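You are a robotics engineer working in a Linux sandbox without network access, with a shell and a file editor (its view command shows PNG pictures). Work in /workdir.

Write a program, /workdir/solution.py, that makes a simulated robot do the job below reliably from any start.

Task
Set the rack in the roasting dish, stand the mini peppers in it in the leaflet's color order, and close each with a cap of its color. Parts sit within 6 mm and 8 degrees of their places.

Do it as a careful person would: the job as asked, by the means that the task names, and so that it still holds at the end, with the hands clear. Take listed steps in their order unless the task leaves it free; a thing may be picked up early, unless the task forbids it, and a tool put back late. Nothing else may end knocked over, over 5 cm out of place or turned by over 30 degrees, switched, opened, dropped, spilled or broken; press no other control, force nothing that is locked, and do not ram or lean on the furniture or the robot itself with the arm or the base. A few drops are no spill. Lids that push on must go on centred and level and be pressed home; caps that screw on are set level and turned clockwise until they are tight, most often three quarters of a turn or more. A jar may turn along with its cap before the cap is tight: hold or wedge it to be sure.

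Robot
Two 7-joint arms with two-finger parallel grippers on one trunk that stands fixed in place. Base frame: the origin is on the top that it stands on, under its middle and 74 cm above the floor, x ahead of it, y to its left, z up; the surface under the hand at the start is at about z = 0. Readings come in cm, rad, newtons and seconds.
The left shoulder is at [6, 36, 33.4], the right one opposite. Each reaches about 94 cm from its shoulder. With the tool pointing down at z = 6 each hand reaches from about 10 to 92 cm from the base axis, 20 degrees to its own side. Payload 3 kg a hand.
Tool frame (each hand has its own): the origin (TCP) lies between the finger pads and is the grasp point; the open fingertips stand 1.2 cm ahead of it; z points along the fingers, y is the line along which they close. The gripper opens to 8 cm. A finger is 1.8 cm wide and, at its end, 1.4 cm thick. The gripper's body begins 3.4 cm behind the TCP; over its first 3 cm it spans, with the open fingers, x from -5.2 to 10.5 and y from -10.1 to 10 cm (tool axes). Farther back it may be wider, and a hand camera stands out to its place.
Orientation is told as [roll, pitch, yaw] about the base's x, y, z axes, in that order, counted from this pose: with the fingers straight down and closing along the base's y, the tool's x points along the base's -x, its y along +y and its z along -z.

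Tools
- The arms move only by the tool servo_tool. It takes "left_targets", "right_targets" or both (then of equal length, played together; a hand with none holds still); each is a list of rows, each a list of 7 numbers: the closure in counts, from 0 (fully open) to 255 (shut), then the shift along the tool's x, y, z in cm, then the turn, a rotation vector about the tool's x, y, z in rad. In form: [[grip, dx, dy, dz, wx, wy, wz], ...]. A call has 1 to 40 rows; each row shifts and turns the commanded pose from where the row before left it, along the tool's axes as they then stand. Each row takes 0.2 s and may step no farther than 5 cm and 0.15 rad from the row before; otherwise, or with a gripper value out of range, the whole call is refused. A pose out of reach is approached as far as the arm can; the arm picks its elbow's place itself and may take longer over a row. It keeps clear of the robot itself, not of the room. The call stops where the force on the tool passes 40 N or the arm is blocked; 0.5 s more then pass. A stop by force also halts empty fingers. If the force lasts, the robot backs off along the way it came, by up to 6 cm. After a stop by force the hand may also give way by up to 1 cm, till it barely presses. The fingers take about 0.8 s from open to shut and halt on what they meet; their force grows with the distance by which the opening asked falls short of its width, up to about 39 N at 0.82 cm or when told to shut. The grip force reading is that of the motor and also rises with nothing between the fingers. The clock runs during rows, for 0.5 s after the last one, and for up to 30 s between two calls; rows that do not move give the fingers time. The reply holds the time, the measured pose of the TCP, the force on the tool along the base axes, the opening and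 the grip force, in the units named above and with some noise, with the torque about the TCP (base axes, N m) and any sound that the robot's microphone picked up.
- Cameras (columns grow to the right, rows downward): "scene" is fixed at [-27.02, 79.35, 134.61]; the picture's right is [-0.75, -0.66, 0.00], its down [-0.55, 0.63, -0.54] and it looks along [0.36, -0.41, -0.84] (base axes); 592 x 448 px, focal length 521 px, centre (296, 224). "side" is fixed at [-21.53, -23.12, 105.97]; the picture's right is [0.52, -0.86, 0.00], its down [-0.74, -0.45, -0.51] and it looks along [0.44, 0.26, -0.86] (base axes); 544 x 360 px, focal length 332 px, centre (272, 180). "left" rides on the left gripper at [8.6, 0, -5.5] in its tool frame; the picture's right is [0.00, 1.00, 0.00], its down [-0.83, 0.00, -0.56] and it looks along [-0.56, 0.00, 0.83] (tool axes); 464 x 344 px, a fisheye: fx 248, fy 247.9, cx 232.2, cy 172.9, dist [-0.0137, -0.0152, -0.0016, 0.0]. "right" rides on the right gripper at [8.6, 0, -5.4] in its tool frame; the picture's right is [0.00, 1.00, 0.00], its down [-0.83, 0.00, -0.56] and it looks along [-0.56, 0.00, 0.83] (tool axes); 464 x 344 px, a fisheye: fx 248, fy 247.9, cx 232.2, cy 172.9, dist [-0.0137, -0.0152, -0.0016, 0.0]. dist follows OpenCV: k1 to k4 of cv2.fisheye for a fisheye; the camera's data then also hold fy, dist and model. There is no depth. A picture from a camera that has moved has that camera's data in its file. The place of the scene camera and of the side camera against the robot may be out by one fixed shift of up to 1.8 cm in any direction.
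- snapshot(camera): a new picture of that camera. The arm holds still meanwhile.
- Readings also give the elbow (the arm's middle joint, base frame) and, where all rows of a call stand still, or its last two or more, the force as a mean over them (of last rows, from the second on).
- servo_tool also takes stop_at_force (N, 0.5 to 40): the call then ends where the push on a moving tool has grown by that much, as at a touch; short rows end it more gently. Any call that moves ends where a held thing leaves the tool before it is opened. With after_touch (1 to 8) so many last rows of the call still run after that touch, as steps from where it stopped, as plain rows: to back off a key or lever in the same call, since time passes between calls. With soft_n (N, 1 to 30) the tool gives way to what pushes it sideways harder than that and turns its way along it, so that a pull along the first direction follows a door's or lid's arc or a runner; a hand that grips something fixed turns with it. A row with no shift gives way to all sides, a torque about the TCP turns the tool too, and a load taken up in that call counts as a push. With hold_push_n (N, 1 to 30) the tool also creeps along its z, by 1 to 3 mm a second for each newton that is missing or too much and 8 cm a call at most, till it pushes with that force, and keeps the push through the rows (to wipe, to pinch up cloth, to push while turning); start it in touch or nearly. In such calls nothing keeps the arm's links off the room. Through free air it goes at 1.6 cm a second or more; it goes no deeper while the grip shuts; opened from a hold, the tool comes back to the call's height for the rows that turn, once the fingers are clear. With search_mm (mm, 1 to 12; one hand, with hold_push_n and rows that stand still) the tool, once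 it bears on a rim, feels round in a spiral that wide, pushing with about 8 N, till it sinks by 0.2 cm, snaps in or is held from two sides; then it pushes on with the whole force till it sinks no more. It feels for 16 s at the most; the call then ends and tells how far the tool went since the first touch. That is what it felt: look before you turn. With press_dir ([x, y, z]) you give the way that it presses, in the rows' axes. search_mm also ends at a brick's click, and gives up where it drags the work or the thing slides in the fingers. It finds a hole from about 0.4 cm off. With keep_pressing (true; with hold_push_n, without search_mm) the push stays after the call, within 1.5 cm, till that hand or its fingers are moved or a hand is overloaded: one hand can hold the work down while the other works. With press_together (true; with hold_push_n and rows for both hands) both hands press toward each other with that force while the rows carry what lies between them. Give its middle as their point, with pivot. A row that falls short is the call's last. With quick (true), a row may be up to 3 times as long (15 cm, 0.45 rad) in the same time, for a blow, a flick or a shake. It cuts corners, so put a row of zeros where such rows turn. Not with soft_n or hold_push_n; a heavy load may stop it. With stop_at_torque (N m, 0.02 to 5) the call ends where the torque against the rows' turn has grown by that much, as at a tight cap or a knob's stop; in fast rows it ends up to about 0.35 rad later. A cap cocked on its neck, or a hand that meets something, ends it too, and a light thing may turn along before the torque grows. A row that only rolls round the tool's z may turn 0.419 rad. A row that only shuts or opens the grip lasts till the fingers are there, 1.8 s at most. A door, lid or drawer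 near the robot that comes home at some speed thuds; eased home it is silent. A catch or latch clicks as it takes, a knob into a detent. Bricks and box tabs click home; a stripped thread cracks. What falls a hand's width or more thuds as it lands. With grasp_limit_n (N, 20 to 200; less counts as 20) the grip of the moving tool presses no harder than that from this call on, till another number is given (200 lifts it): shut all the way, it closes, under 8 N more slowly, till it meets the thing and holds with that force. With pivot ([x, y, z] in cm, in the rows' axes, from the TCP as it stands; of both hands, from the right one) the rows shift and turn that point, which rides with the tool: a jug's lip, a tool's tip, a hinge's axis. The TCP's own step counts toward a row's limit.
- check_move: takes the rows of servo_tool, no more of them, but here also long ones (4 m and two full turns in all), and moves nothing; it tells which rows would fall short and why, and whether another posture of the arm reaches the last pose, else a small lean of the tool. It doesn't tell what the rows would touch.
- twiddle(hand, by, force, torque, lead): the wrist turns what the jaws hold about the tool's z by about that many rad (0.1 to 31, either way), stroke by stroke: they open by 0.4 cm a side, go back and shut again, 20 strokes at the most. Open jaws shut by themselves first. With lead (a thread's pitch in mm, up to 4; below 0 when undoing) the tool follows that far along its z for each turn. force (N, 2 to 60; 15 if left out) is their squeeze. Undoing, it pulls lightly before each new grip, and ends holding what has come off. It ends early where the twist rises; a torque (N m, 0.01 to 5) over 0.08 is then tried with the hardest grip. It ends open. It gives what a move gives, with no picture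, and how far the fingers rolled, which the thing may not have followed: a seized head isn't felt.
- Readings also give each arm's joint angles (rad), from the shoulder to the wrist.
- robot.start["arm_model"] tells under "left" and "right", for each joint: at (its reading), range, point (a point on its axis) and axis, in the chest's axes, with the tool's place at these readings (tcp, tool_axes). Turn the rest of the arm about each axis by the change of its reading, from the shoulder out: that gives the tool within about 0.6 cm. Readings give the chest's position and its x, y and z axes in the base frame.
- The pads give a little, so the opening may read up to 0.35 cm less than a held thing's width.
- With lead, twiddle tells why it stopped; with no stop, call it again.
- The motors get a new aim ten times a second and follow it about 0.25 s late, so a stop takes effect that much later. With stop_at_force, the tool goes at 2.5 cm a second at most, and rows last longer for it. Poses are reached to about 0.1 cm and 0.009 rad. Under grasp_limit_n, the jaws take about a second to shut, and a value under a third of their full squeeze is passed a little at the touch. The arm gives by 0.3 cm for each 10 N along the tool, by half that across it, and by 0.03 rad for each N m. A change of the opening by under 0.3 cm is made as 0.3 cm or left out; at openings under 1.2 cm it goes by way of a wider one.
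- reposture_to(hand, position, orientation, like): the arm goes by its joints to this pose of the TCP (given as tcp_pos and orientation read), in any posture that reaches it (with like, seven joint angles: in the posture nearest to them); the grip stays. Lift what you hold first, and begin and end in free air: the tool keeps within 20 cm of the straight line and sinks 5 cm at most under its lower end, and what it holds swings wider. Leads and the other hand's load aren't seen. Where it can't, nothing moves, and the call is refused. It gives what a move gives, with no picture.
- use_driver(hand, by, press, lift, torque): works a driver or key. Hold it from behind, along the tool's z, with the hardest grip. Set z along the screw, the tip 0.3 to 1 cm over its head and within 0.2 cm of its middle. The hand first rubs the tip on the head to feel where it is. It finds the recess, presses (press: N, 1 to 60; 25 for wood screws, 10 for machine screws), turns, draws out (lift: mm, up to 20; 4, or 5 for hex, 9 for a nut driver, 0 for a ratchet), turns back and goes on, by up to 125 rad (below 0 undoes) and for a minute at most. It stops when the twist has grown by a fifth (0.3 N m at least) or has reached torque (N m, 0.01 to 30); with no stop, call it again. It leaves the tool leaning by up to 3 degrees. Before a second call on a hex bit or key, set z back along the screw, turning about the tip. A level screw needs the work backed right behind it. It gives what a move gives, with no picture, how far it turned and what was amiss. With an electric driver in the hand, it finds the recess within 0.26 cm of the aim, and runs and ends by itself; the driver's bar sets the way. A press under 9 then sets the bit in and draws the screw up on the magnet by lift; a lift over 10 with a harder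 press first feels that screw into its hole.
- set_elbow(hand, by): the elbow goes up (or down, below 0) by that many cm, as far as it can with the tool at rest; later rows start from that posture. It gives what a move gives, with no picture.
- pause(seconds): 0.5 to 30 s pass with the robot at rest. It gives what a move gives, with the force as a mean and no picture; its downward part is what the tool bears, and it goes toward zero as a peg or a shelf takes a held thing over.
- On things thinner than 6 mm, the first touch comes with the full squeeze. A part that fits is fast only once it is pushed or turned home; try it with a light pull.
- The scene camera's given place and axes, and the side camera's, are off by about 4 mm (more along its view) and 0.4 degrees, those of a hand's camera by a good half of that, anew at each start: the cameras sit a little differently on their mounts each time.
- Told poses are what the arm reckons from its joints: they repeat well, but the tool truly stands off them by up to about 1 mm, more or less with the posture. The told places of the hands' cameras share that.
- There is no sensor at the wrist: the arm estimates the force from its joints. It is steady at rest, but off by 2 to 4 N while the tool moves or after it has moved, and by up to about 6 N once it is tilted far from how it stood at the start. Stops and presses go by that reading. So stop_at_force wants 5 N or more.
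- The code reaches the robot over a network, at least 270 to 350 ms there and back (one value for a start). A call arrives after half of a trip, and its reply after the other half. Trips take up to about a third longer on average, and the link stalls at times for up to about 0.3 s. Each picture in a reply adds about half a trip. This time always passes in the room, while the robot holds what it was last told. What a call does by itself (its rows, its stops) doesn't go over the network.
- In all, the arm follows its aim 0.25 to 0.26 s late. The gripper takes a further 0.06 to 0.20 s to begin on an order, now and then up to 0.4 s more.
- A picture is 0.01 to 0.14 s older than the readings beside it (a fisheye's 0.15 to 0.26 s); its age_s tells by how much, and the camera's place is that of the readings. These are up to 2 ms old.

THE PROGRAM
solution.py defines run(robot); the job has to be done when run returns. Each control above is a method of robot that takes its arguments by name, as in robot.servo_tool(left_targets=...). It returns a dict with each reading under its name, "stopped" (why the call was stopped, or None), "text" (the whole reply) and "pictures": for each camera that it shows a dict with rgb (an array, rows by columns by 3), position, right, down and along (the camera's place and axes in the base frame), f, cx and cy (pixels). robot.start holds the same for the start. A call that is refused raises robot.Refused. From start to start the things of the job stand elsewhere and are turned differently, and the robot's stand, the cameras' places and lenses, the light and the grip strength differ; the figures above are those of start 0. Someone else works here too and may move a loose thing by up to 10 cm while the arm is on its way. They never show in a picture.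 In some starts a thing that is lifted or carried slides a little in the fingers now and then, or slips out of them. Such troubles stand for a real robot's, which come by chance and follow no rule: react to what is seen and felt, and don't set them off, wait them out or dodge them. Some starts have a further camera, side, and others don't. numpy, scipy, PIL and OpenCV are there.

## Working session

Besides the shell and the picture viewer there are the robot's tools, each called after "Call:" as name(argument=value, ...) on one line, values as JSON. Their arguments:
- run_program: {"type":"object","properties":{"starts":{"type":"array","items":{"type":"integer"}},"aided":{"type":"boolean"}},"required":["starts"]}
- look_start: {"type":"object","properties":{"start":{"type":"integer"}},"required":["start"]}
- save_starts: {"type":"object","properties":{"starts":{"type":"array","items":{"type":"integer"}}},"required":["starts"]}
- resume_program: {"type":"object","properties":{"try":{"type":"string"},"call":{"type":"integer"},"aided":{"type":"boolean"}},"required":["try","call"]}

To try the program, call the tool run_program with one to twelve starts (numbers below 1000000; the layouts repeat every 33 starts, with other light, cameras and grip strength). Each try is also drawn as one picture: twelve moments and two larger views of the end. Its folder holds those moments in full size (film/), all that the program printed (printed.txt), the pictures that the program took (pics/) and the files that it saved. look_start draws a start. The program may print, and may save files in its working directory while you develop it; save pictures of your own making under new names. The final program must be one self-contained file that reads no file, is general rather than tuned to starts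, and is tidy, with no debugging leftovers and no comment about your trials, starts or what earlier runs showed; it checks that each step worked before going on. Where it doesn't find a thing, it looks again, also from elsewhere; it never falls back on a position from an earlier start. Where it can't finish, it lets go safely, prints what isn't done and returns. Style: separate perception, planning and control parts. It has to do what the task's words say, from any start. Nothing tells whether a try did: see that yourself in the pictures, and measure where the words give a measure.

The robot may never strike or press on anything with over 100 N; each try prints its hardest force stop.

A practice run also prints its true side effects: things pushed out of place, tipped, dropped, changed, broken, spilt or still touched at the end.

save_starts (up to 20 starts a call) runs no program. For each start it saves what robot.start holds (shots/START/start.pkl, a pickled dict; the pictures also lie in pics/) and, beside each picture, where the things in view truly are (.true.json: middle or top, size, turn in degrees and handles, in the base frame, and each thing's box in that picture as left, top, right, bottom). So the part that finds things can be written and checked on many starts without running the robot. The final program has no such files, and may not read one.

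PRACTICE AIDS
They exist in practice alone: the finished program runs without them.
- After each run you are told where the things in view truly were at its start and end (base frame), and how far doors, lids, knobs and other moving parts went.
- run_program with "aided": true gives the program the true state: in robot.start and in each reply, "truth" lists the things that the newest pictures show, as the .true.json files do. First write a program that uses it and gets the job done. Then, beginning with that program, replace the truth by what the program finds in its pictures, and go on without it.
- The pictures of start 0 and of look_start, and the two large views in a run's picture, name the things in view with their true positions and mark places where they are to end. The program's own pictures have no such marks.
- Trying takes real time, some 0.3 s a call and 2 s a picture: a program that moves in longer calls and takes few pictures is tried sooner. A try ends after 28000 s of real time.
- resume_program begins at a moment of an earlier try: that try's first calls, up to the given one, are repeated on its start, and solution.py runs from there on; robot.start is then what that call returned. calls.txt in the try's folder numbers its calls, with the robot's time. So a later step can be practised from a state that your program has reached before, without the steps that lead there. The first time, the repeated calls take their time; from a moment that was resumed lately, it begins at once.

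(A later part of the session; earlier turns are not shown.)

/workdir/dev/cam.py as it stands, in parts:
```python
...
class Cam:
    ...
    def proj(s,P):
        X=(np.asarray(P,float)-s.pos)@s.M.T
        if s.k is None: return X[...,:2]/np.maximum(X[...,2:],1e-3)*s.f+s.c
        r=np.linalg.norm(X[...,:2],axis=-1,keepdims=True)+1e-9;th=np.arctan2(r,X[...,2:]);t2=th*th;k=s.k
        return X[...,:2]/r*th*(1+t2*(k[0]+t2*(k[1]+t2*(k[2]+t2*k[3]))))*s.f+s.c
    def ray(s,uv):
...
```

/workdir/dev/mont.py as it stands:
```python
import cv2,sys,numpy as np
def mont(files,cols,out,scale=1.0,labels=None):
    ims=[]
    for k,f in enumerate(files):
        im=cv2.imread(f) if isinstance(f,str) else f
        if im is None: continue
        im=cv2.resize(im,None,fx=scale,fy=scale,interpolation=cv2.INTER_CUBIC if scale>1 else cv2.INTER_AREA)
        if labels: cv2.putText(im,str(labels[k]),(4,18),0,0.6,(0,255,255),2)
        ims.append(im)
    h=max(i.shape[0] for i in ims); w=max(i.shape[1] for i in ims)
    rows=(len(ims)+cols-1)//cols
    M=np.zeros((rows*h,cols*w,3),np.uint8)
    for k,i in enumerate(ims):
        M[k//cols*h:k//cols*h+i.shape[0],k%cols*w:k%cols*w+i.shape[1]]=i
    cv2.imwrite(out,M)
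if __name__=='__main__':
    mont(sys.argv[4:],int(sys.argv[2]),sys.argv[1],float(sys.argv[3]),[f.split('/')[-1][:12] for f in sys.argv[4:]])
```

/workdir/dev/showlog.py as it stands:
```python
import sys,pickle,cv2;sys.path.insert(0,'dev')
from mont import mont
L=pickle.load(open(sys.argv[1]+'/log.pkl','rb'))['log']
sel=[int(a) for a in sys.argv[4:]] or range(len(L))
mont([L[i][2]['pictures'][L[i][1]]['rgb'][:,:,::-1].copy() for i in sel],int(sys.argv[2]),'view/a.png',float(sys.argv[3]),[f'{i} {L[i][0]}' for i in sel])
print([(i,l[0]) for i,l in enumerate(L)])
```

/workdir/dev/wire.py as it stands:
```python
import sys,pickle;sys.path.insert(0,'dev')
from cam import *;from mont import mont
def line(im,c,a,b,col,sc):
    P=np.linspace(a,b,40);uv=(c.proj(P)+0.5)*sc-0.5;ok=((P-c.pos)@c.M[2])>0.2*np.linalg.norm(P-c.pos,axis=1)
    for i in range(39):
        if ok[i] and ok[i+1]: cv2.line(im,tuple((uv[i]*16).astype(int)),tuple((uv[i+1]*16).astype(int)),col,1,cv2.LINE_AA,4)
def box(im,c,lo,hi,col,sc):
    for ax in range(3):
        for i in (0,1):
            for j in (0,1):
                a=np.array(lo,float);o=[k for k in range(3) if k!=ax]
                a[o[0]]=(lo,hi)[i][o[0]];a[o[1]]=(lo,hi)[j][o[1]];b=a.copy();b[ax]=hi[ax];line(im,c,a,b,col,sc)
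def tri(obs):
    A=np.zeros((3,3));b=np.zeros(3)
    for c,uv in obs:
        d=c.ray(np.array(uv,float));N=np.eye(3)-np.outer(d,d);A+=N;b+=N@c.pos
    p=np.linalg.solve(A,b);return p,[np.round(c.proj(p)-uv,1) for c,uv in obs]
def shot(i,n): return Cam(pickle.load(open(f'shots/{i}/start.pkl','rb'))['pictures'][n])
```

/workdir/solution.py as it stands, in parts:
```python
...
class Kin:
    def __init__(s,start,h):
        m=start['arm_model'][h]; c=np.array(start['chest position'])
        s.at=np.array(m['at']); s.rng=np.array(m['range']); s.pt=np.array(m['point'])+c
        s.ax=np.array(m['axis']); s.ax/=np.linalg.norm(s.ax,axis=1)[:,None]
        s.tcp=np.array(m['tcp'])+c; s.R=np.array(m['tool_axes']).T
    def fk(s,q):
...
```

Call:
run_program(starts=[6], aided=true)

```text
start 6: the program ran to its end; ended at 75 s after 44 calls; force stops 0; side effects: none; picture: runs/006_start6/film.png
truly, at the start (base frame, cm): cream roasting dish middle [31.6, 18.9, 1.7], turned -90.0 degrees; steel pepper rack middle [27.2, 58.8, 2.5], turned -90.0 degrees; red mini pepper middle [15.9, -16.0, 2.8], turned -167.0 degrees; red pepper cap middle [52.6, 56.1, 2.9], turned -87.0 degrees; yellow mini pepper middle [44.1, -17.2, 2.3], turned -93.0 degrees; yellow pepper cap middle [45.1, 47.9, 2.9], turned -47.0 degrees; green mini pepper middle [28.3, -45.7, 2.3], turned -17.0 degrees; green pepper cap middle [42.9, 77.0, 2.4], turned -162.0 degrees; orange mini pepper middle [25.2, -20.6, 3.8], turned -164.0 degrees; orange pepper cap middle [52.2, 63.8, 2.9], turned 33.0 degrees; orange mini pepper middle [44.8, -36.6, 2.3], turned -95.0 degrees; orange pepper cap middle [53.0, 48.3, 2.9], turned 73.0 degrees; green mini pepper middle [15.9,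 -24.1, 2.8], turned 7.0 degrees; green pepper cap middle [44.7, 55.7, 2.9], turned 113.0 degrees; yellow mini pepper middle [21.1, -38.1, 3.8], turned 46.0 degrees; yellow pepper cap middle [55.3, 75.9, 2.9], turned 76.0 degrees
truly, at the end (base frame, cm): cream roasting dish middle [31.6, 18.9, 1.7], turned -90.0 degrees; steel pepper rack middle [27.2, 58.8, 2.5], turned -90.0 degrees; red mini pepper middle [15.9, -16.0, 2.8], turned -167.0 degrees; red pepper cap middle [52.6, 56.1, 2.9], turned -87.0 degrees; yellow mini pepper middle [44.1, -17.2, 2.3], turned -93.0 degrees; yellow pepper cap middle [45.1, 47.9, 2.9], turned -47.0 degrees; green mini pepper middle [28.3, -45.7, 2.3], turned -17.0 degrees; green pepper cap middle [42.9, 77.0, 2.4], turned -162.0 degrees; orange mini pepper middle [25.2, -20.6, 3.8], turned -164.0 degrees; orange pepper cap middle [52.2, 63.8, 2.9], turned 33.0 degrees; orange mini pepper middle [44.8, -36.6, 2.3], turned -95.0 degrees; orange pepper cap middle [53.0, 48.3, 2.9], turned 73.0 degrees; green mini pepper middle [15.9, -24.1, 2.8], turned 7.0 degrees; green pepper cap middle [44.7, 55.7, 2.9], turned 113.0 degrees; yellow mini pepper middle [21.1, -38.1, 3.8], turned 46.0 degrees; yellow pepper cap middle [55.3, 75.9, 2.9], turned 76.0 degrees
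 0.02] []
reposture_to real 1.44 t 41.4 stopped None pics []
   right [34, -14, 26] dq 1.78 dt 3.4 qerr [-0. -0.  0.  0. -0.  0.  0.] perr [-0.04 -0.05 -0.02] []
snapshot real 1.30 t None stopped None pics ['right']
reposture_to real 1.17 t 43.9 stopped None pics []
   right [34, -12, 16] dq 0.86 dt 2.5 qerr [-0.02  0.    0.03  0.    0.    0.    0.  ] perr [-0.07  0.04 -0.02] []
snapshot real 0.80 t None stopped None pics ['right']
reposture_to real 1.40 t 47.4 stopped None pics []
   left [32, 14, 16] dq 1.52 dt 3.5 qerr [ 0.  0. -0. -0. -0.  0.  0.] perr [ 0.01 -0.02  0.  ] []
snapshot real 0.99 t None stopped None pics ['right']
no ik [32, 14, 16]
snapshot real 0.84 t None stopped None pics ['right']
no ik [32, 14, 16]
snapshot real 0.76 t None stopped None pics ['right']
snapshot real 0.61 t None stopped None pics ['scene']
snapshot real 0.51 t None stopped None pics ['side']
reposture_to real 1.10 t 52.0 stopped None pics []
   left [36, 30, 20] dq 1.04 dt 4.6 qerr [ 0.01  0.   -0.02 -0.   -0.02  0.    0.01] perr [-0.02  0.01 -0.02] []
reposture_to real 2.05 t 57.0 stopped None pics []
   right [44, -20, 20] dq 2.93 dt 5.0 qerr [ 0.04  0.   -0.04  0.   -0.    0.   -0.  ] perr [ 0.    0.04 -0.01] []
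reposture_to real 1.03 t 58.7 stopped None pics []
   right [55, -35, 25] dq 0.53 dt 1.7 qerr [-0.01  0.    0.   -0.    0.01  0.   -0.01] perr [ 0.01 -0.06  0.  ] []
snapshot real 0.70 t None stopped None pics ['right']
no ik [37, -19, 8]
snapshot real 0.71 t None stopped None pics ['right']
reposture_to real 1.72 t 63.5 stopped None pics []
   right [46, -26, 10] dq 2.21 dt 4.8 qerr [-0.04  0.    0.04 -0.   -0.02  0.    0.02] perr [0.01 0.03 0.  ] []
snapshot real 0.87 t None stopped None pics ['right']
reposture_to real 1.18 t 66.6 stopped None pics []
   right [40, -20, 12] dq 1.24 dt 3.1 qerr [-0.11  0.    0.11 -0.    0.02  0.   -0.02] perr [ 0.01  0.   -0.05] []
snapshot real 0.84 t None stopped None pics ['right']
reposture_to real 1.94 t 71.5 stopped None pics []
   right [30, -36, 22] dq 2.56 dt 4.9 qerr [-0.03  0.    0.03 -0.    0.    0.   -0.  ] perr [ 0.01  0.02 -0.01] []
snapshot real 1.01 t None stopped None pics ['right']
reposture_to real 0.73 t 73.3 stopped None pics []
   right [22, -38, 12] dq 0.31 dt 1.8 qerr [-0.03  0.01  0.03 -0.    0.    0.   -0.01] perr [-0.04 -0.03 -0.03] []
snapshot real 0.77 t None stopped None pics ['right']
snapshot real 0.57 t None stopped None pics ['scene']
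snapshot real 0.47 t None stopped None pics ['side']
```

```bash
cd /workdir; grep -v "^snapshot\|^reposture" runs/006_start6/printed.txt | cut -c1-250; python3 dev/showlog.py runs/006_start6 4 1.0 0 1 2 3 5 6 7 8 12 13 14 15 
```

```text
   left [38, 25, 38] dq 0.59 dt 1.8 qerr [-0.  0.  0. -0.  0.  0. -0.] perr [0.01 0.04 0.04] []
   left [36, 10, 20] dq 0.55 dt 1.9 qerr [-0.02 -0.    0.02 -0.   -0.   -0.    0.01] perr [ 0.01 -0.01  0.03] []
   left [36, 10, 20] dq 0.69 dt 2.2 qerr [-0.01 -0.    0.01 -0.    0.    0.   -0.  ] perr [0.   0.02 0.05] []
   left [36, 10, 20] dq 1.53 dt 3.3 qerr [-0.08  0.01  0.08  0.    0.02 -0.   -0.02] perr [0.   0.02 0.04] []
   left [34, 15, 8] dq 0.76 dt 2.4 qerr [-0.01 -0.    0.01  0.   -0.01 -0.    0.01] perr [-0.05  0.03  0.  ] []
   left [34, 15, 5] dq 0.11 dt 1.2 qerr [-0.02  0.    0.01 -0.   -0.02 -0.    0.01] perr [ 0.05 -0.01 -0.06] []
   left [34, 15, 20] dq 0.50 dt 1.8 qerr [-0.03 -0.    0.03  0.    0.01 -0.   -0.01] perr [-0.06  0.02  0.01] []
   left [33, 60, 14] dq 1.31 dt 3.1 qerr [ 0.17 -0.   -0.17  0.   -0.   -0.   -0.  ] perr [-0.03  0.05 -0.03] []
   left [33, 60, 14] dq 0.89 dt 2.6 qerr [ 0.18 -0.   -0.18  0.   -0.01  0.    0.01] perr [-0.06  0.02 -0.01] []
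   left [40, 56, 14] dq 2.34 dt 4.6 qerr [-0.21  0.    0.2  -0.    0.02  0.01 -0.02] perr [-0.03  0.01 -0.02] []
   left [48, 50, 14] dq 1.51 dt 3.4 qerr [ 0.01  0.   -0.01 -0.    0.   -0.   -0.  ] perr [ 0.   -0.01 -0.04] []
   left [50, 66, 14] dq 2.85 dt 5.3 qerr [ 0.04  0.   -0.04 -0.    0.02  0.   -0.01] perr [ 0.01  0.   -0.01] []
   left [36, 30, 16] dq 0.77 dt 2.6 qerr [-0.01 -0.    0.01  0.    0.01 -0.   -0.01] perr [-0.07 -0.03  0.01] []
   left [32, 14, 16] dq 0.51 dt 1.8 qerr [-0.03 -0.    0.03  0.    0.01 -0.   -0.01] perr [0.   0.03 0.02] []
   right [34, -14, 26] dq 1.78 dt 3.4 qerr [-0. -0.  0.  0. -0.  0.  0.] perr [-0.04 -0.05 -0.02] []
   right [34, -12, 16] dq 0.86 dt 2.5 qerr [-0.02  0.    0.03  0.    0.    0.    0.  ] perr [-0.07  0.04 -0.02] []
   left [32, 14, 16] dq 1.52 dt 3.5 qerr [ 0.  0. -0. -0. -0.  0.  0.] perr [ 0.01 -0.02  0.  ] []
no ik [32, 14, 16]
no ik [32, 14, 16]
   left [36, 30, 20] dq 1.04 dt 4.6 qerr [ 0.01  0.   -0.02 -0.   -0.02  0.    0.01] perr [-0.02  0.01 -0.02] []
   right [44, -20, 20] dq 2.93 dt 5.0 qerr [ 0.04  0.   -0.04  0.   -0.    0.   -0.  ] perr [ 0.    0.04 -0.01] []
   right [55, -35, 25] dq 0.53 dt 1.7 qerr [-0.01  0.    0.   -0.    0.01  0.   -0.01] perr [ 0.01 -0.06  0.  ] []
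no ik [37, -19, 8]
   right [46, -26, 10] dq 2.21 dt 4.8 qerr [-0.04  0.    0.04 -0.   -0.02  0.    0.02] perr [0.01 0.03 0.  ] []
   right [40, -20, 12] dq 1.24 dt 3.1 qerr [-0.11  0.    0.11 -0.    0.02  0.   -0.02] perr [ 0.01  0.   -0.05] []
   right [30, -36, 22] dq 2.56 dt 4.9 qerr [-0.03  0.    0.03 -0.    0.    0.   -0.  ] perr [ 0.01  0.02 -0.01] []
   right [22, -38, 12] dq 0.31 dt 1.8 qerr [-0.03  0.01  0.03 -0.    0.    0.   -0.01] perr [-0.04 -0.03 -0.03] []
[(0, 'rack'), (1, 'rack'), (2, 'caps'), (3, 'caps'), (4, 'caps'), (5, 'hand'), (6, 'hand'), (7, 'hand'), (8, 'hand'), (9, 'hand'), (10, ''), (11, ''), (12, 'corner'), (13, 'lying'), (14, 'lying'), (15, 'lying'), (16, 'near'), (17, 'near'), (18, ''), (19, '')]
```

View /workdir/view/a.png

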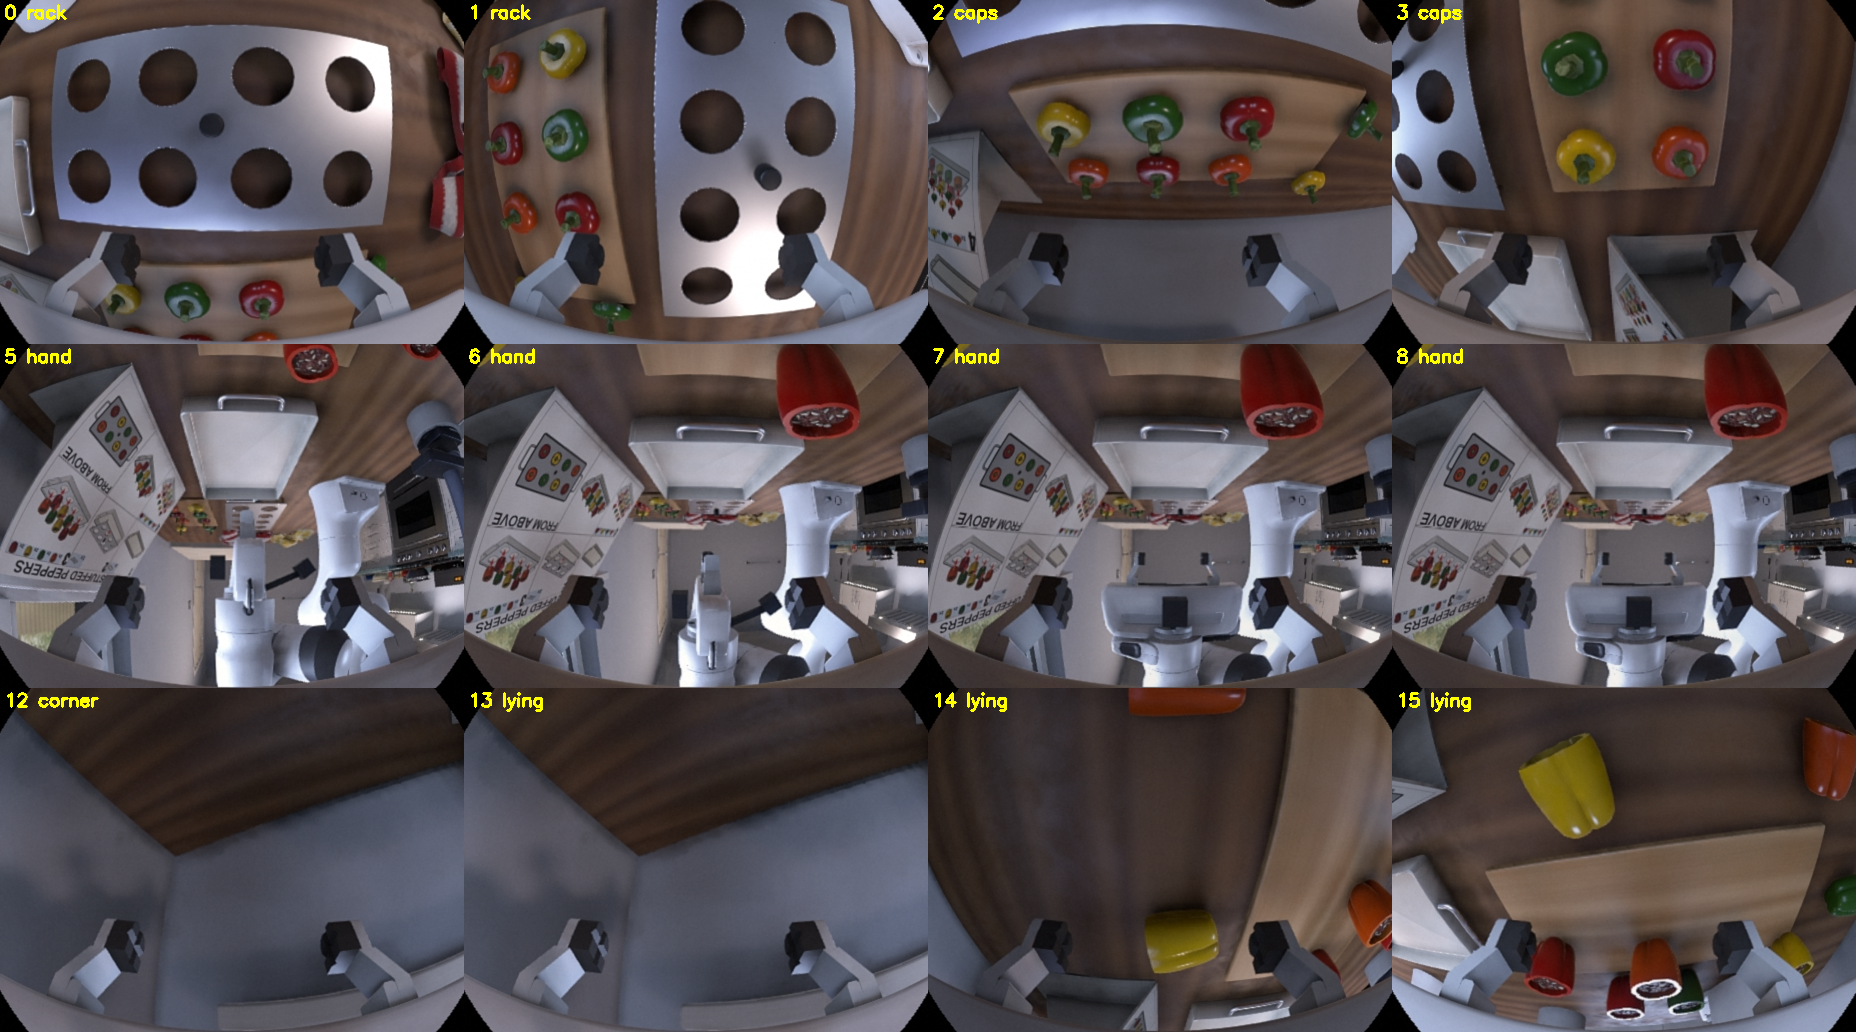

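```bash
cd /workdir; cat >> dev/wire.py <<'E'
def logcam(run,i):
    L=pickle.load(open(f'runs/{run}/log.pkl','rb'))['log'];return Cam(L[i][2]['pictures'][L[i][1]])
def plane(c,o,u,v,ur,vr,res,grid=1,gain=1.3):
    us=np.arange(ur[0],ur[1],res);vs=np.arange(vr[1],vr[0],-res);U,V=np.meshgrid(us,vs)
    P=np.array(o)+U[...,None]*np.array(u)+V[...,None]*np.array(v);uv=c.proj(P).astype(np.float32)
    im=cv2.convertScaleAbs(cv2.remap(c.rgb[:,:,::-1].copy(),uv[...,0],uv[...,1],cv2.INTER_CUBIC),alpha=gain)
    for x in np.arange(np.ceil(ur[0]/grid)*grid,ur[1],grid):
        k=int(round((x-ur[0])/res));im[::5,k:k+1]=(255,255,0);cv2.putText(im,'%g'%x,(k+2,12),0,0.4,(0,255,255),1)
    for y in np.arange(np.ceil(vr[0]/grid)*grid,vr[1],grid):
        k=int(round((vr[1]-y)/res));im[k:k+1,::5]=(255,255,0);cv2.putText(im,'%g'%y,(2,k-2),0,0.4,(0,255,255),1)
    return im
E
python3 - <<'E'
import sys;sys.path.insert(0,'dev')
from wire import *
a=plane(logcam('006_start6',6),(32,14,16),(-1,0,0),(0,0,1),(-12,14),(-3,20),0.04,2)
b=plane(logcam('006_start6',7),(32,14,16),(-1,0,0),(0,0,1),(-13,13),(-3,20),0.04,2)
c=logcam('006_start6',6);print(c.pos)
p=plane(logcam('006_start6',15),(44.1,-17.2,2.3),(0,1,0),(1,0,0),(-5,5),(-5,5),0.018,1)
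mont([a,b,p],3,'view/a.png',1)
a=plane(logcam('006_start6',0),(27.2,58.8,2.4),(0,-1,0),(1,0,0),(-19,19),(-11,11),0.04,2)
b=plane(logcam('004_start6',2),(31.6,18.9,3.4),(0,-1,0),(1,0,0),(-22,22),(-11,11),0.045,2)
mont([a,b],2,'view/b.png',1)
E
```

```text
[ 34.04 -21.67  13.01]
```

View /workdir/view/a.png

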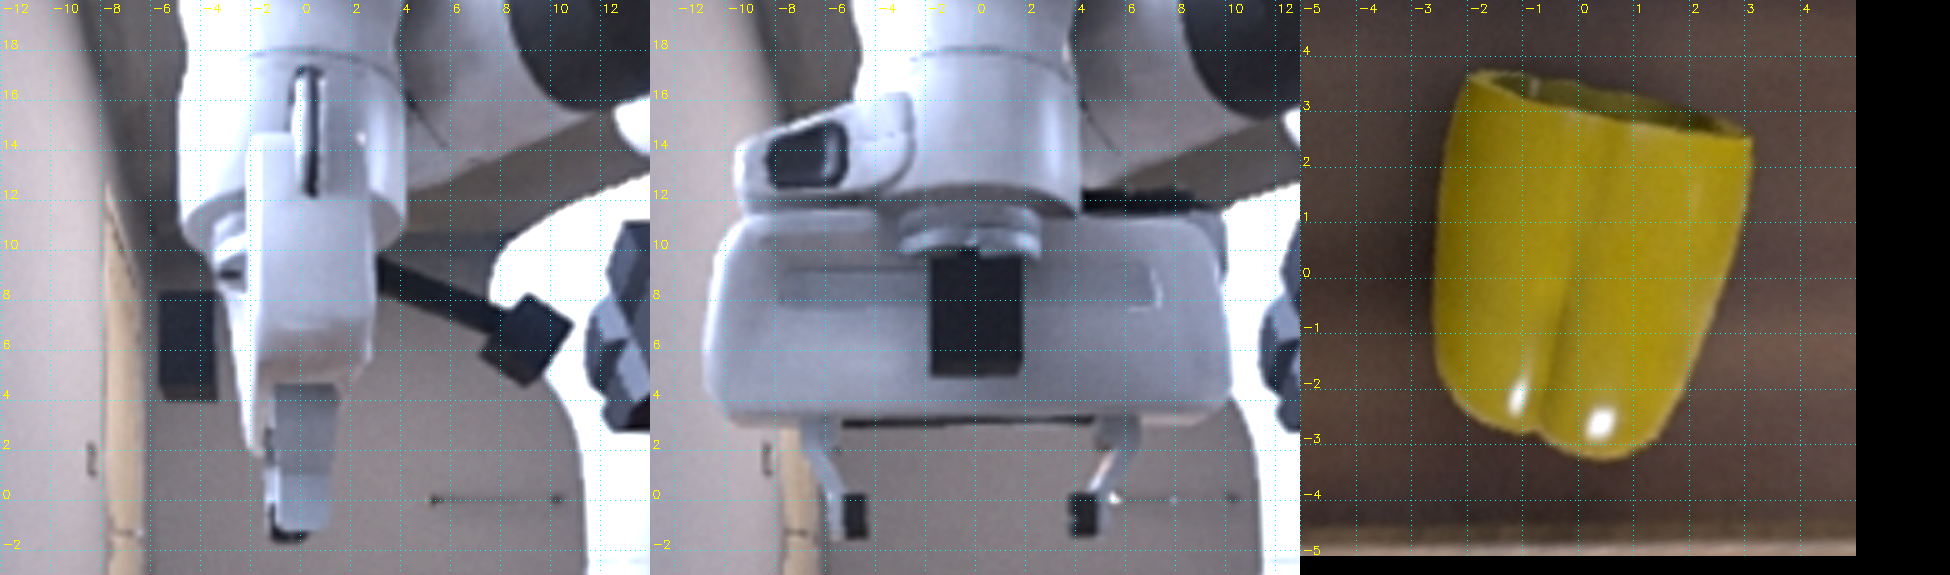

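View /workdir/view/b.png

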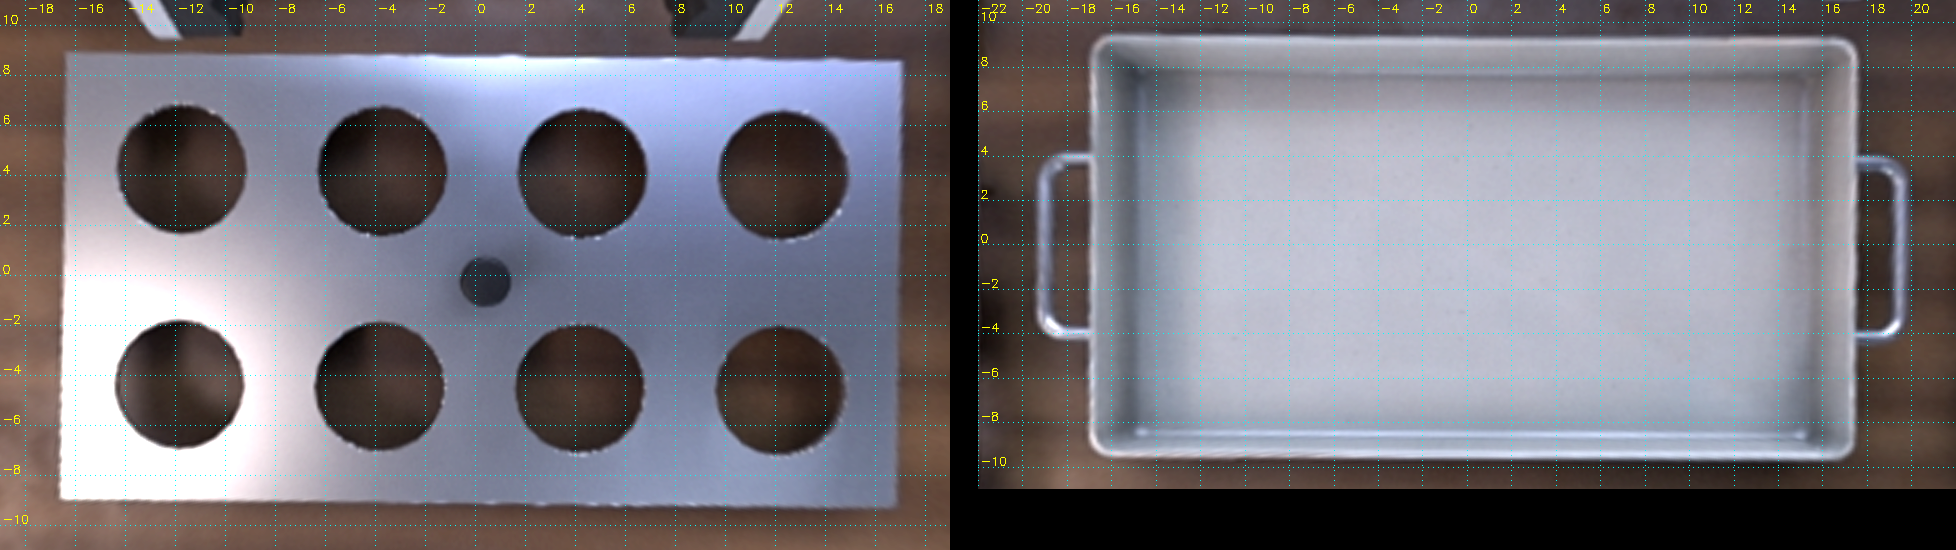

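```bash
cd /workdir; mkdir -p src
cat > src/00_head.py <<'E'
"""Dish of stuffed peppers: rack into the dish, peppers into the rack, caps onto the peppers.

The file has four parts: perception (hand-camera pictures to poses), planning (postures, grasps
and collision-free paths), control (moves and grips that are checked) and the job itself.
Lengths are in cm and angles in rad, in the base frame unless a comment says otherwise.
"""
from dataclasses import dataclass, field, replace

import cv2
import numpy as np
from scipy.ndimage import map_coordinates
from scipy.spatial.transform import Rotation

HANDS = ("left", "right")
UP = np.array([0.0, 0.0, 1.0])
TOOL_DOWN = np.diag([-1.0, 1.0, -1.0])


class StepFailed(Exception):
    """A step did not work out; the job looks again and goes on from what it sees."""


# ----------------------------------------------------------------------------------------------
# Geometry
# ----------------------------------------------------------------------------------------------

def unit(v):
    return v / (np.linalg.norm(v, axis=-1, keepdims=True) + 1e-12)


def dot(a, b):
    return np.sum(a * b, axis=-1)


def turn(axis, angle):
    """Rotation matrices about one unit axis, for any array of angles."""
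    x, y, z = axis
    cross = np.array([[0.0, -z, y], [z, 0.0, -x], [-y, x, 0.0]])
    angle = np.asarray(angle, float)[..., None, None]
    return np.eye(3) + np.sin(angle) * cross + (1 - np.cos(angle)) * (cross @ cross)


def pose(position=(0, 0, 0), rotation=np.eye(3)):
    """Homogeneous transforms from positions and rotation matrices (broadcast together)."""
    position, rotation = np.asarray(position, float), np.asarray(rotation, float)
    out = np.zeros(np.broadcast_shapes(position.shape[:-1], rotation.shape[:-2]) + (4, 4))
    out[..., :3, :3], out[..., :3, 3], out[..., 3, 3] = rotation, position, 1.0
    return out


def flat_pose(x, y, yaw, z=0.0):
    return pose((x, y, z), turn(UP, yaw))


def axis_pose(position, axis):
    """A pose with its z along the axis and, unless that is upright, its y level."""
    axis = unit(np.asarray(axis, float))
    heading = turn(UP, np.arctan2(axis[1], axis[0]))
    return pose(position, heading @ turn((0, 1, 0), np.arccos(np.clip(axis[2], -1, 1))))


def nudged(T, change):
    """The pose shifted by change[:3] and turned about its own origin by change[3:]."""
    change = np.asarray(change, float)
    return pose(T[:3, 3] + change[..., :3], Rotation.from_rotvec(change[..., 3:]).as_matrix() @ T[:3, :3])


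def raised(T, height):
    out = np.array(T)
    out[..., 2, 3] += height
    return out


def apply(T, points):
    return np.asarray(points, float) @ np.swapaxes(T[..., :3, :3], -1, -2) + T[..., None, :3, 3]


def to_local(T, points):
    return (np.asarray(points, float) - T[:3, 3]) @ T[:3, :3]


def yaw_of(T):
    return np.arctan2(T[1, 0], T[0, 0])


def tilt_of(T):
    return np.arccos(np.clip(T[2, 2], -1, 1))


def angle_about(axis, start, end):
    """The turn about the axis that takes one direction closest to another."""
    return np.arctan2(dot(np.cross(start, end), axis), dot(start, end) - dot(start, axis) * dot(end, axis))


def grid(*axes):
    return np.stack(np.meshgrid(*axes, indexing="ij"), -1).reshape(-1, len(axes)).astype(float)


def circle(count):
    angles = np.arange(count) * 2 * np.pi / count
    return np.stack([np.cos(angles), np.sin(angles), np.zeros(count)], -1)


E
cat > src/40_arm.py <<'E'
# ----------------------------------------------------------------------------------------------
# Planning: the arms and the room as solids
# ----------------------------------------------------------------------------------------------

def balls(points, radius):
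    points = np.atleast_2d(np.asarray(points, float))
    return np.c_[points, np.full(len(points), radius)]


def hand_balls(gap):
    """The gripper as balls (x, y, z, radius) in the tool frame, at a given opening."""
    finger = np.vstack([balls(grid((-0.6, 0.0, 0.6), (0.35, 1.15), (0.9, 0.0)), 0.4),
                        balls(grid((-0.5, 0.5), (1.45,), (-1.0,)), 0.55),
                        balls(grid((-0.5, 0.5), (1.95,), (-1.9, -2.9)), 0.7)]) + (0, gap / 2, 0, 0)
    return np.vstack([
        finger, finger * (1, -1, 1, 1),
        balls(grid((-0.9, 0.9), np.linspace(-9.2, 9.2, 13), (-4.6,)), 1.2),
        balls(grid((0.0,), np.linspace(-7.8, 7.8, 7), (-6.6, -9.0)), 2.9),
        balls(grid((-4.6, -3.4), (-1.1, 0.0, 1.1), (-4.7, -6.3, -7.8)), 0.75),
        balls(grid((9.2,), (-1.0, 0.0, 1.0), (-5.3,)), 0.75),
        balls(grid((9.3,), (-0.6, 0.6), (-6.5,)), 1.9),
        balls([(6.6, 0, -8.0), (4.6, 0, -9.0)], 1.1),
        balls([(0, 5.0, -14.0), (0, 7.6, -13.7), (0, -8.5, -12.0)], 2.4),
        balls([(0, 0, -14.0)], 5.0)])


class Arm:
    """Kinematics of one arm, for arrays of postures."""

    def __init__(self, start, hand):
        model = start["arm_model"][hand]
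        chest = pose(start["chest position"], np.array(start["chest axes"], float).T)
        self.limits = np.array(model["range"], float)
        self.points = apply(chest, model["point"])
        self.axes = unit(np.array(model["axis"], float) @ chest[:3, :3].T)
        self.tool = chest @ pose(model["tcp"], np.array(model["tool_axes"], float).T)
        self.tool, self.points, self.axes = self.forward(-np.array(model["at"], float))
        self.shoulder = self.points[0]

    def forward(self, q):
        """The tool's pose, and each joint's point and axis."""
        q = np.asarray(q, float)
        T, points, axes = pose(np.zeros(q.shape[:-1] + (3,))), [], []
        for joint, (point, axis) in enumerate(zip(self.points, self.axes)):
            points.append(T[..., :3, :3] @ point + T[..., :3, 3])
            axes.append(T[..., :3, :3] @ axis)
            R = turn(axis, q[..., joint])
            T = T @ pose(point - R @ point, R)
        return T @ self.tool, np.stack(points, -2), np.stack(axes, -2)

    def link_balls(self, q):
        """The arm's links from the shoulder to the wrist as balls, and the tool's pose."""
        tool, points, axes = self.forward(q)
        shoulder, top, elbow, wrist, flange = (points[..., j, :] for j in (0, 2, 3, 4, 6))
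        across, bend, side = (axes[..., j, :] for j in (1, 3, 5))
        fore = axes[..., 4, :] * np.sign(self.axes[4, 2])
        along = tool[..., :3, 2]
        spots = [(shoulder + 6.5 * across, 6.4), (shoulder - 6.5 * across, 6.4),
                 (0.58 * shoulder + 0.42 * top, 6.2), (0.28 * shoulder + 0.72 * top, 6.2),
                 (elbow + 5.2 * bend, 6.0), (elbow - 5.2 * bend, 6.0),
                 (wrist - 29 * fore, 6.2), (wrist - 22 * fore + 1.5 * side, 6.0),
                 (wrist - 15 * fore + 6.0 * side, 4.6), (wrist - 8 * fore + 8.0 * side, 4.2),
                 (wrist + 7.0 * side, 6.0), (wrist, 5.4),
                 (flange - 9.0 * along, 5.2), (flange - 14.0 * along, 5.2)]
        centres = np.stack([centre for centre, _ in spots], -2)
        radii = np.broadcast_to([radius for _, radius in spots], centres.shape[:-1])
        return np.concatenate([centres, radii[..., None]], -1), tool

    def slack(self, q):
        """How far each posture is from its nearest joint limit; the elbow's counts threefold."""
        room = np.minimum(q - self.limits[:, 0], self.limits[:, 1] - q)
        return np.min(room * (1, 1, 1, 3, 1, 1, 1), -1)

    def postures(self, tools, rolls=36):
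        """All postures for each tool pose, the last joint swept: (index of the pose, posture)."""
        S, E, W = self.points[0], self.points[3], self.points[4]
        a = self.axes
        index = np.repeat(np.arange(len(tools)), rolls)
        q7 = np.tile(np.linspace(*(self.limits[6] + (0.15, -0.15)), rolls), len(tools))
        R7 = turn(a[6], -q7)
        link6 = tools[index] @ np.linalg.inv(self.tool) @ pose(self.points[6] - R7 @ self.points[6], R7)
        reach = S - (link6[:, :3, :3] @ W + link6[:, :3, 3])
        upper, lower = np.linalg.norm(S - E), np.linalg.norm(W - E)
        inner = (upper ** 2 + lower ** 2 - dot(reach, reach)) / (2 * upper * lower)
        q4 = (angle_about(a[3], W - E, S - E) - np.arccos(np.clip(inner, -1, 1))) % (2 * np.pi)
        R4 = turn(a[3], q4)
        back = unit((S - E) @ R4 - (W - E))
        side, toward = link6[:, :3, :3] @ a[5], unit(reach)
        level = toward - dot(toward, side)[:, None] * side
        cosine = dot(back, a[4]) / np.linalg.norm(level, axis=-1)
        solvable = (np.abs(inner) < 1) & (np.abs(cosine) < 1)
        sine = np.sqrt(1 - np.clip(cosine, -1, 1) ** 2)

        def frame(u, v):
            normal = unit(np.cross(u, v))
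            return np.stack([np.broadcast_to(u, normal.shape), normal, np.cross(u, normal)], -1)

        found = []
        for wrist_flip in (1, -1):
            fore = cosine[:, None] * unit(level) + wrist_flip * sine[:, None] * np.cross(side, unit(level))
            link4 = frame(fore, toward) @ np.swapaxes(frame(a[4], back), 1, 2)
            wrist = np.swapaxes(link4, 1, 2) @ link6[:, :3, :3]
            q5 = angle_about(a[4], a[5], wrist @ a[5])
            q6 = angle_about(a[5], a[4], turn(a[4], -q5) @ wrist @ a[4])
            link3 = link4 @ np.swapaxes(R4, 1, 2)
            upper_axis = link3 @ a[2]
            for shoulder_flip in (1, -1):
                q2 = shoulder_flip * np.arccos(np.clip(dot(upper_axis, a[2]), -1, 1))
                q1 = angle_about(a[0], turn(a[1], q2) @ a[2], upper_axis)
                q3 = angle_about(a[2], a[1], turn(a[1], -q2) @ turn(a[0], -q1) @ link3 @ a[1])
                q = np.stack([q1, q2, q3, q4, q5, q6, q7], -1)
                keep = solvable & (self.slack(q) > 0.1)
                found.append((index[keep], q[keep]))
        return tuple(np.concatenate(column) for column in zip(*found))

    def follow(self, q, goals, steps=5):
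        """The postures on straight tool paths to the goals, with the least joint motion."""
        q, track = np.array(q, float), []
        for step in range(steps + 1):
            tool, points, axes = self.forward(q)
            shift = goals[:, :3, 3] - tool[:, :3, 3]
            spin = Rotation.from_matrix(goals[:, :3, :3] @ np.swapaxes(tool[:, :3, :3], 1, 2)).as_rotvec()
            J = np.concatenate([np.cross(axes, tool[:, None, :3, 3] - points) / 30, axes], -1)
            error = np.c_[shift / 30, spin] / max(steps - step, 1)
            gram = np.swapaxes(J, 1, 2) @ J + 1e-4 * np.eye(6)
            q = q + (J @ np.linalg.solve(gram, error[..., None]))[..., 0]
            track.append(q)
        return np.stack(track, 1)


E
cat > dev/build.py <<'E'
import sys,glob
s=''.join(open(f).read() for f in sorted(glob.glob('/workdir/src/*.py'))).rstrip('\n')+'\n'
open('/workdir/dev/sol.py','w').write(s)
if len(sys.argv)>1:
    for f in sys.argv[1:]:
        if f!='final': s+='\n\n'+open(f'/workdir/dev/{f}.py').read()
    open('/workdir/solution.py','w').write(s)
E
python3 dev/build.py; python3 - <<'E'
import sys,time;sys.path.insert(0,'dev')
from wire import *
import sol as S
np.set_printoptions(precision=2,suppress=True,linewidth=150)
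D=pickle.load(open('runs/006_start6/log.pkl','rb'));st=D['start']
A={h:S.Arm(st,h) for h in S.HANDS}
for h in S.HANDS:
    q=np.array(st[h+'_joint angles']);T=A[h].forward(q)[0]
    t=time.time();i,Q=A[h].postures(np.array([T]*200));print(len(Q)/200,time.time()-t,np.abs(A[h].forward(Q)[0]-T).max())
ims=[]
for k in (10,11,18,19,6,7):
    tag,cn,r=D['log'][k];c=Cam(r['pictures'][cn]);sc=1.1 if k>7 else 1.4;im=cv2.resize(c.rgb[:,:,::-1],None,fx=sc,fy=sc)
    for h in S.HANDS:
        if h==cn: continue
        B,T=A[h].link_balls(np.array(r['state'][h+'_joint angles']));H=S.hand_balls(8);H[:,:3]=S.apply(T,H[:,:3])
        for b in np.vstack([B,H]):
            d=np.linalg.norm(b[:3]-c.pos);uv=(c.proj(b[:3])+.5)*sc
            cv2.circle(im,tuple(uv.astype(int)),int(b[3]/d*c.f[0]*sc),(0,0,255),1)
    ims.append(im)
mont(ims,3,'view/a.png',1)
print('pole',tri([(shot(0,'side'),(243,262)),(shot(0,'scene'),(402,228))]))
def planeof(c,a,b):
    n=np.cross(c.ray(np.array(a,float)),c.ray(np.array(b,float)));n/=np.linalg.norm(n);return n,n@c.pos
pl=[planeof(shot(0,'scene'),(405,230),(570,45)),planeof(shot(0,'side'),(238,262),(60,110)),planeof(shot(3,'side'),(385,585-360),(500,555-360)),planeof(shot(4,'side'),(955-544,525-360),(1025-544,362-360)),planeof(shot(7,'side'),(925-544,905-720),(993-544,722-720))]
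N=np.array([p[0] for p in pl]);d=np.array([p[1] for p in pl])
for z in (10,30,50,70): print(z,np.linalg.lstsq(N[:,:2],d-N[:,2]*z,rcond=None)[:2])
E
```

```text
22.0 0.04890727996826172 0.005462965707465628
23.0 0.03656125068664551 0.00539023340454392
pole (array([ 0.8 , -0.6 ,  9.38]), [array([ 3.2, -5.8]), array([5.3, 4.3])])
10 (array([-1.02,  0.03]), array([10.45]))
30 (array([-4.69,  0.92]), array([4.13]))
50 (array([-8.35,  1.8 ]), array([0.81]))
70 (array([-12.02,   2.69]), array([0.51]))
```

View /workdir/view/a.png

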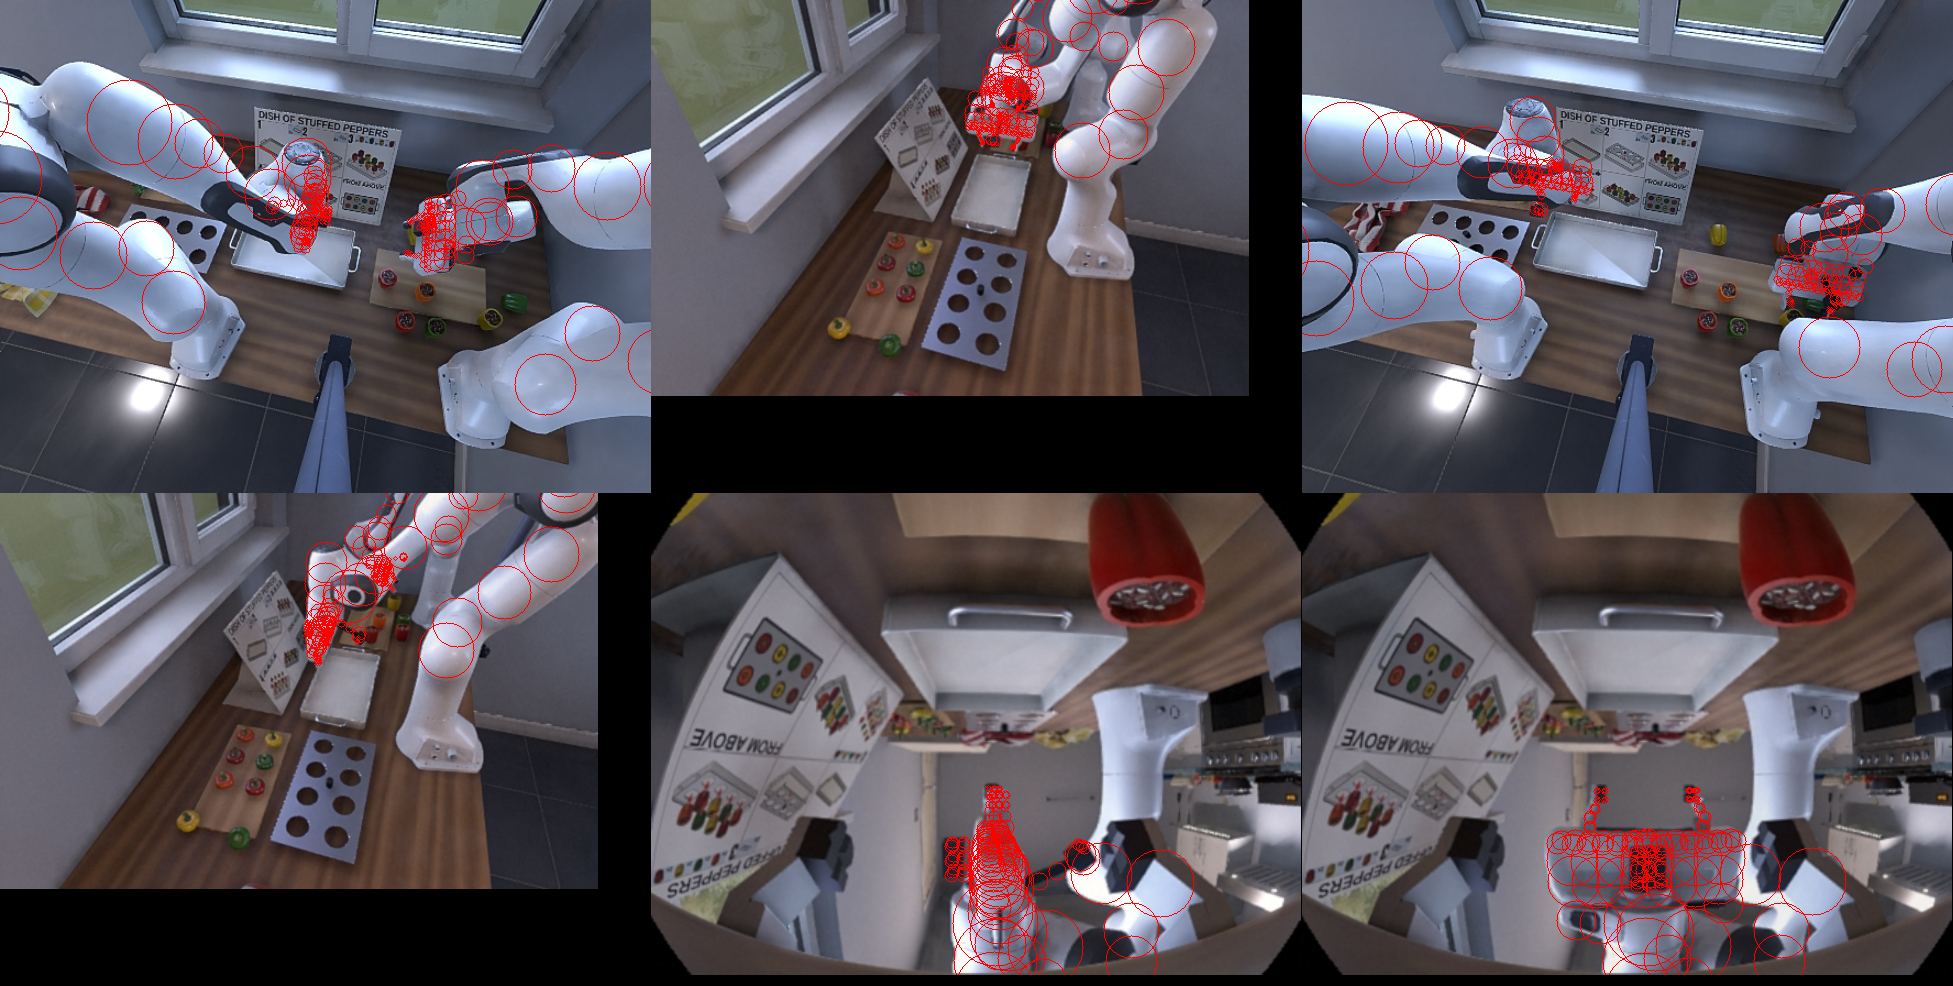

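```bash
cd /workdir; sed -i 's/across, bend, side = (axes\[..., j, :\] for j in (1, 3, 5))/across, bend, side = axes[..., 1, :], axes[..., 3, :], -axes[..., 5, :]/' src/40_arm.py; python3 dev/build.py; python3 - <<'E'
import sys,time;sys.path.insert(0,'dev')
from wire import *
import sol as S
D=pickle.load(open('runs/006_start6/log.pkl','rb'));st=D['start']
A={h:S.Arm(st,h) for h in S.HANDS}
ims=[]
items=[(Cam(D['log'][18][2]['pictures']['scene']),D['log'][18][2]['state'])]
for i,n in [(2,'scene'),(4,'side')]:
    s=pickle.load(open(f'shots/{i}/start.pkl','rb'));items.append((Cam(s['pictures'][n]),s))
for c,s in items:
    sc=1.12;im=cv2.resize(c.rgb[:,:,::-1],None,fx=sc,fy=sc)
    for h in S.HANDS:
        B,T=A[h].link_balls(np.array(s[h+'_joint angles']))
        for k,b in enumerate(B):
            d=(b[:3]-c.pos)@c.M[2];uv=(c.proj(b[:3])+.5)*sc
            cv2.circle(im,tuple(uv.astype(int)),int(b[3]/d*c.f[0]*sc),(0,0,255) if k not in(8,9,10) else (0,200,0),1)
        sg=1 if h=='left' else -1
        T=S.flat_pose(6,36*sg,-sg*np.pi/4);P=S.apply(T,[(7.2,9.5,0),(7.2,-9.5,0),(-15.4,-9.5,0),(-15.4,9.5,0)])
        for k in range(4): line(im,c,P[k],P[k-1],(255,255,0),sc)
    ims.append(im)
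mont(ims,3,'view/a.png',1)
E
```

```text
(no output)
```

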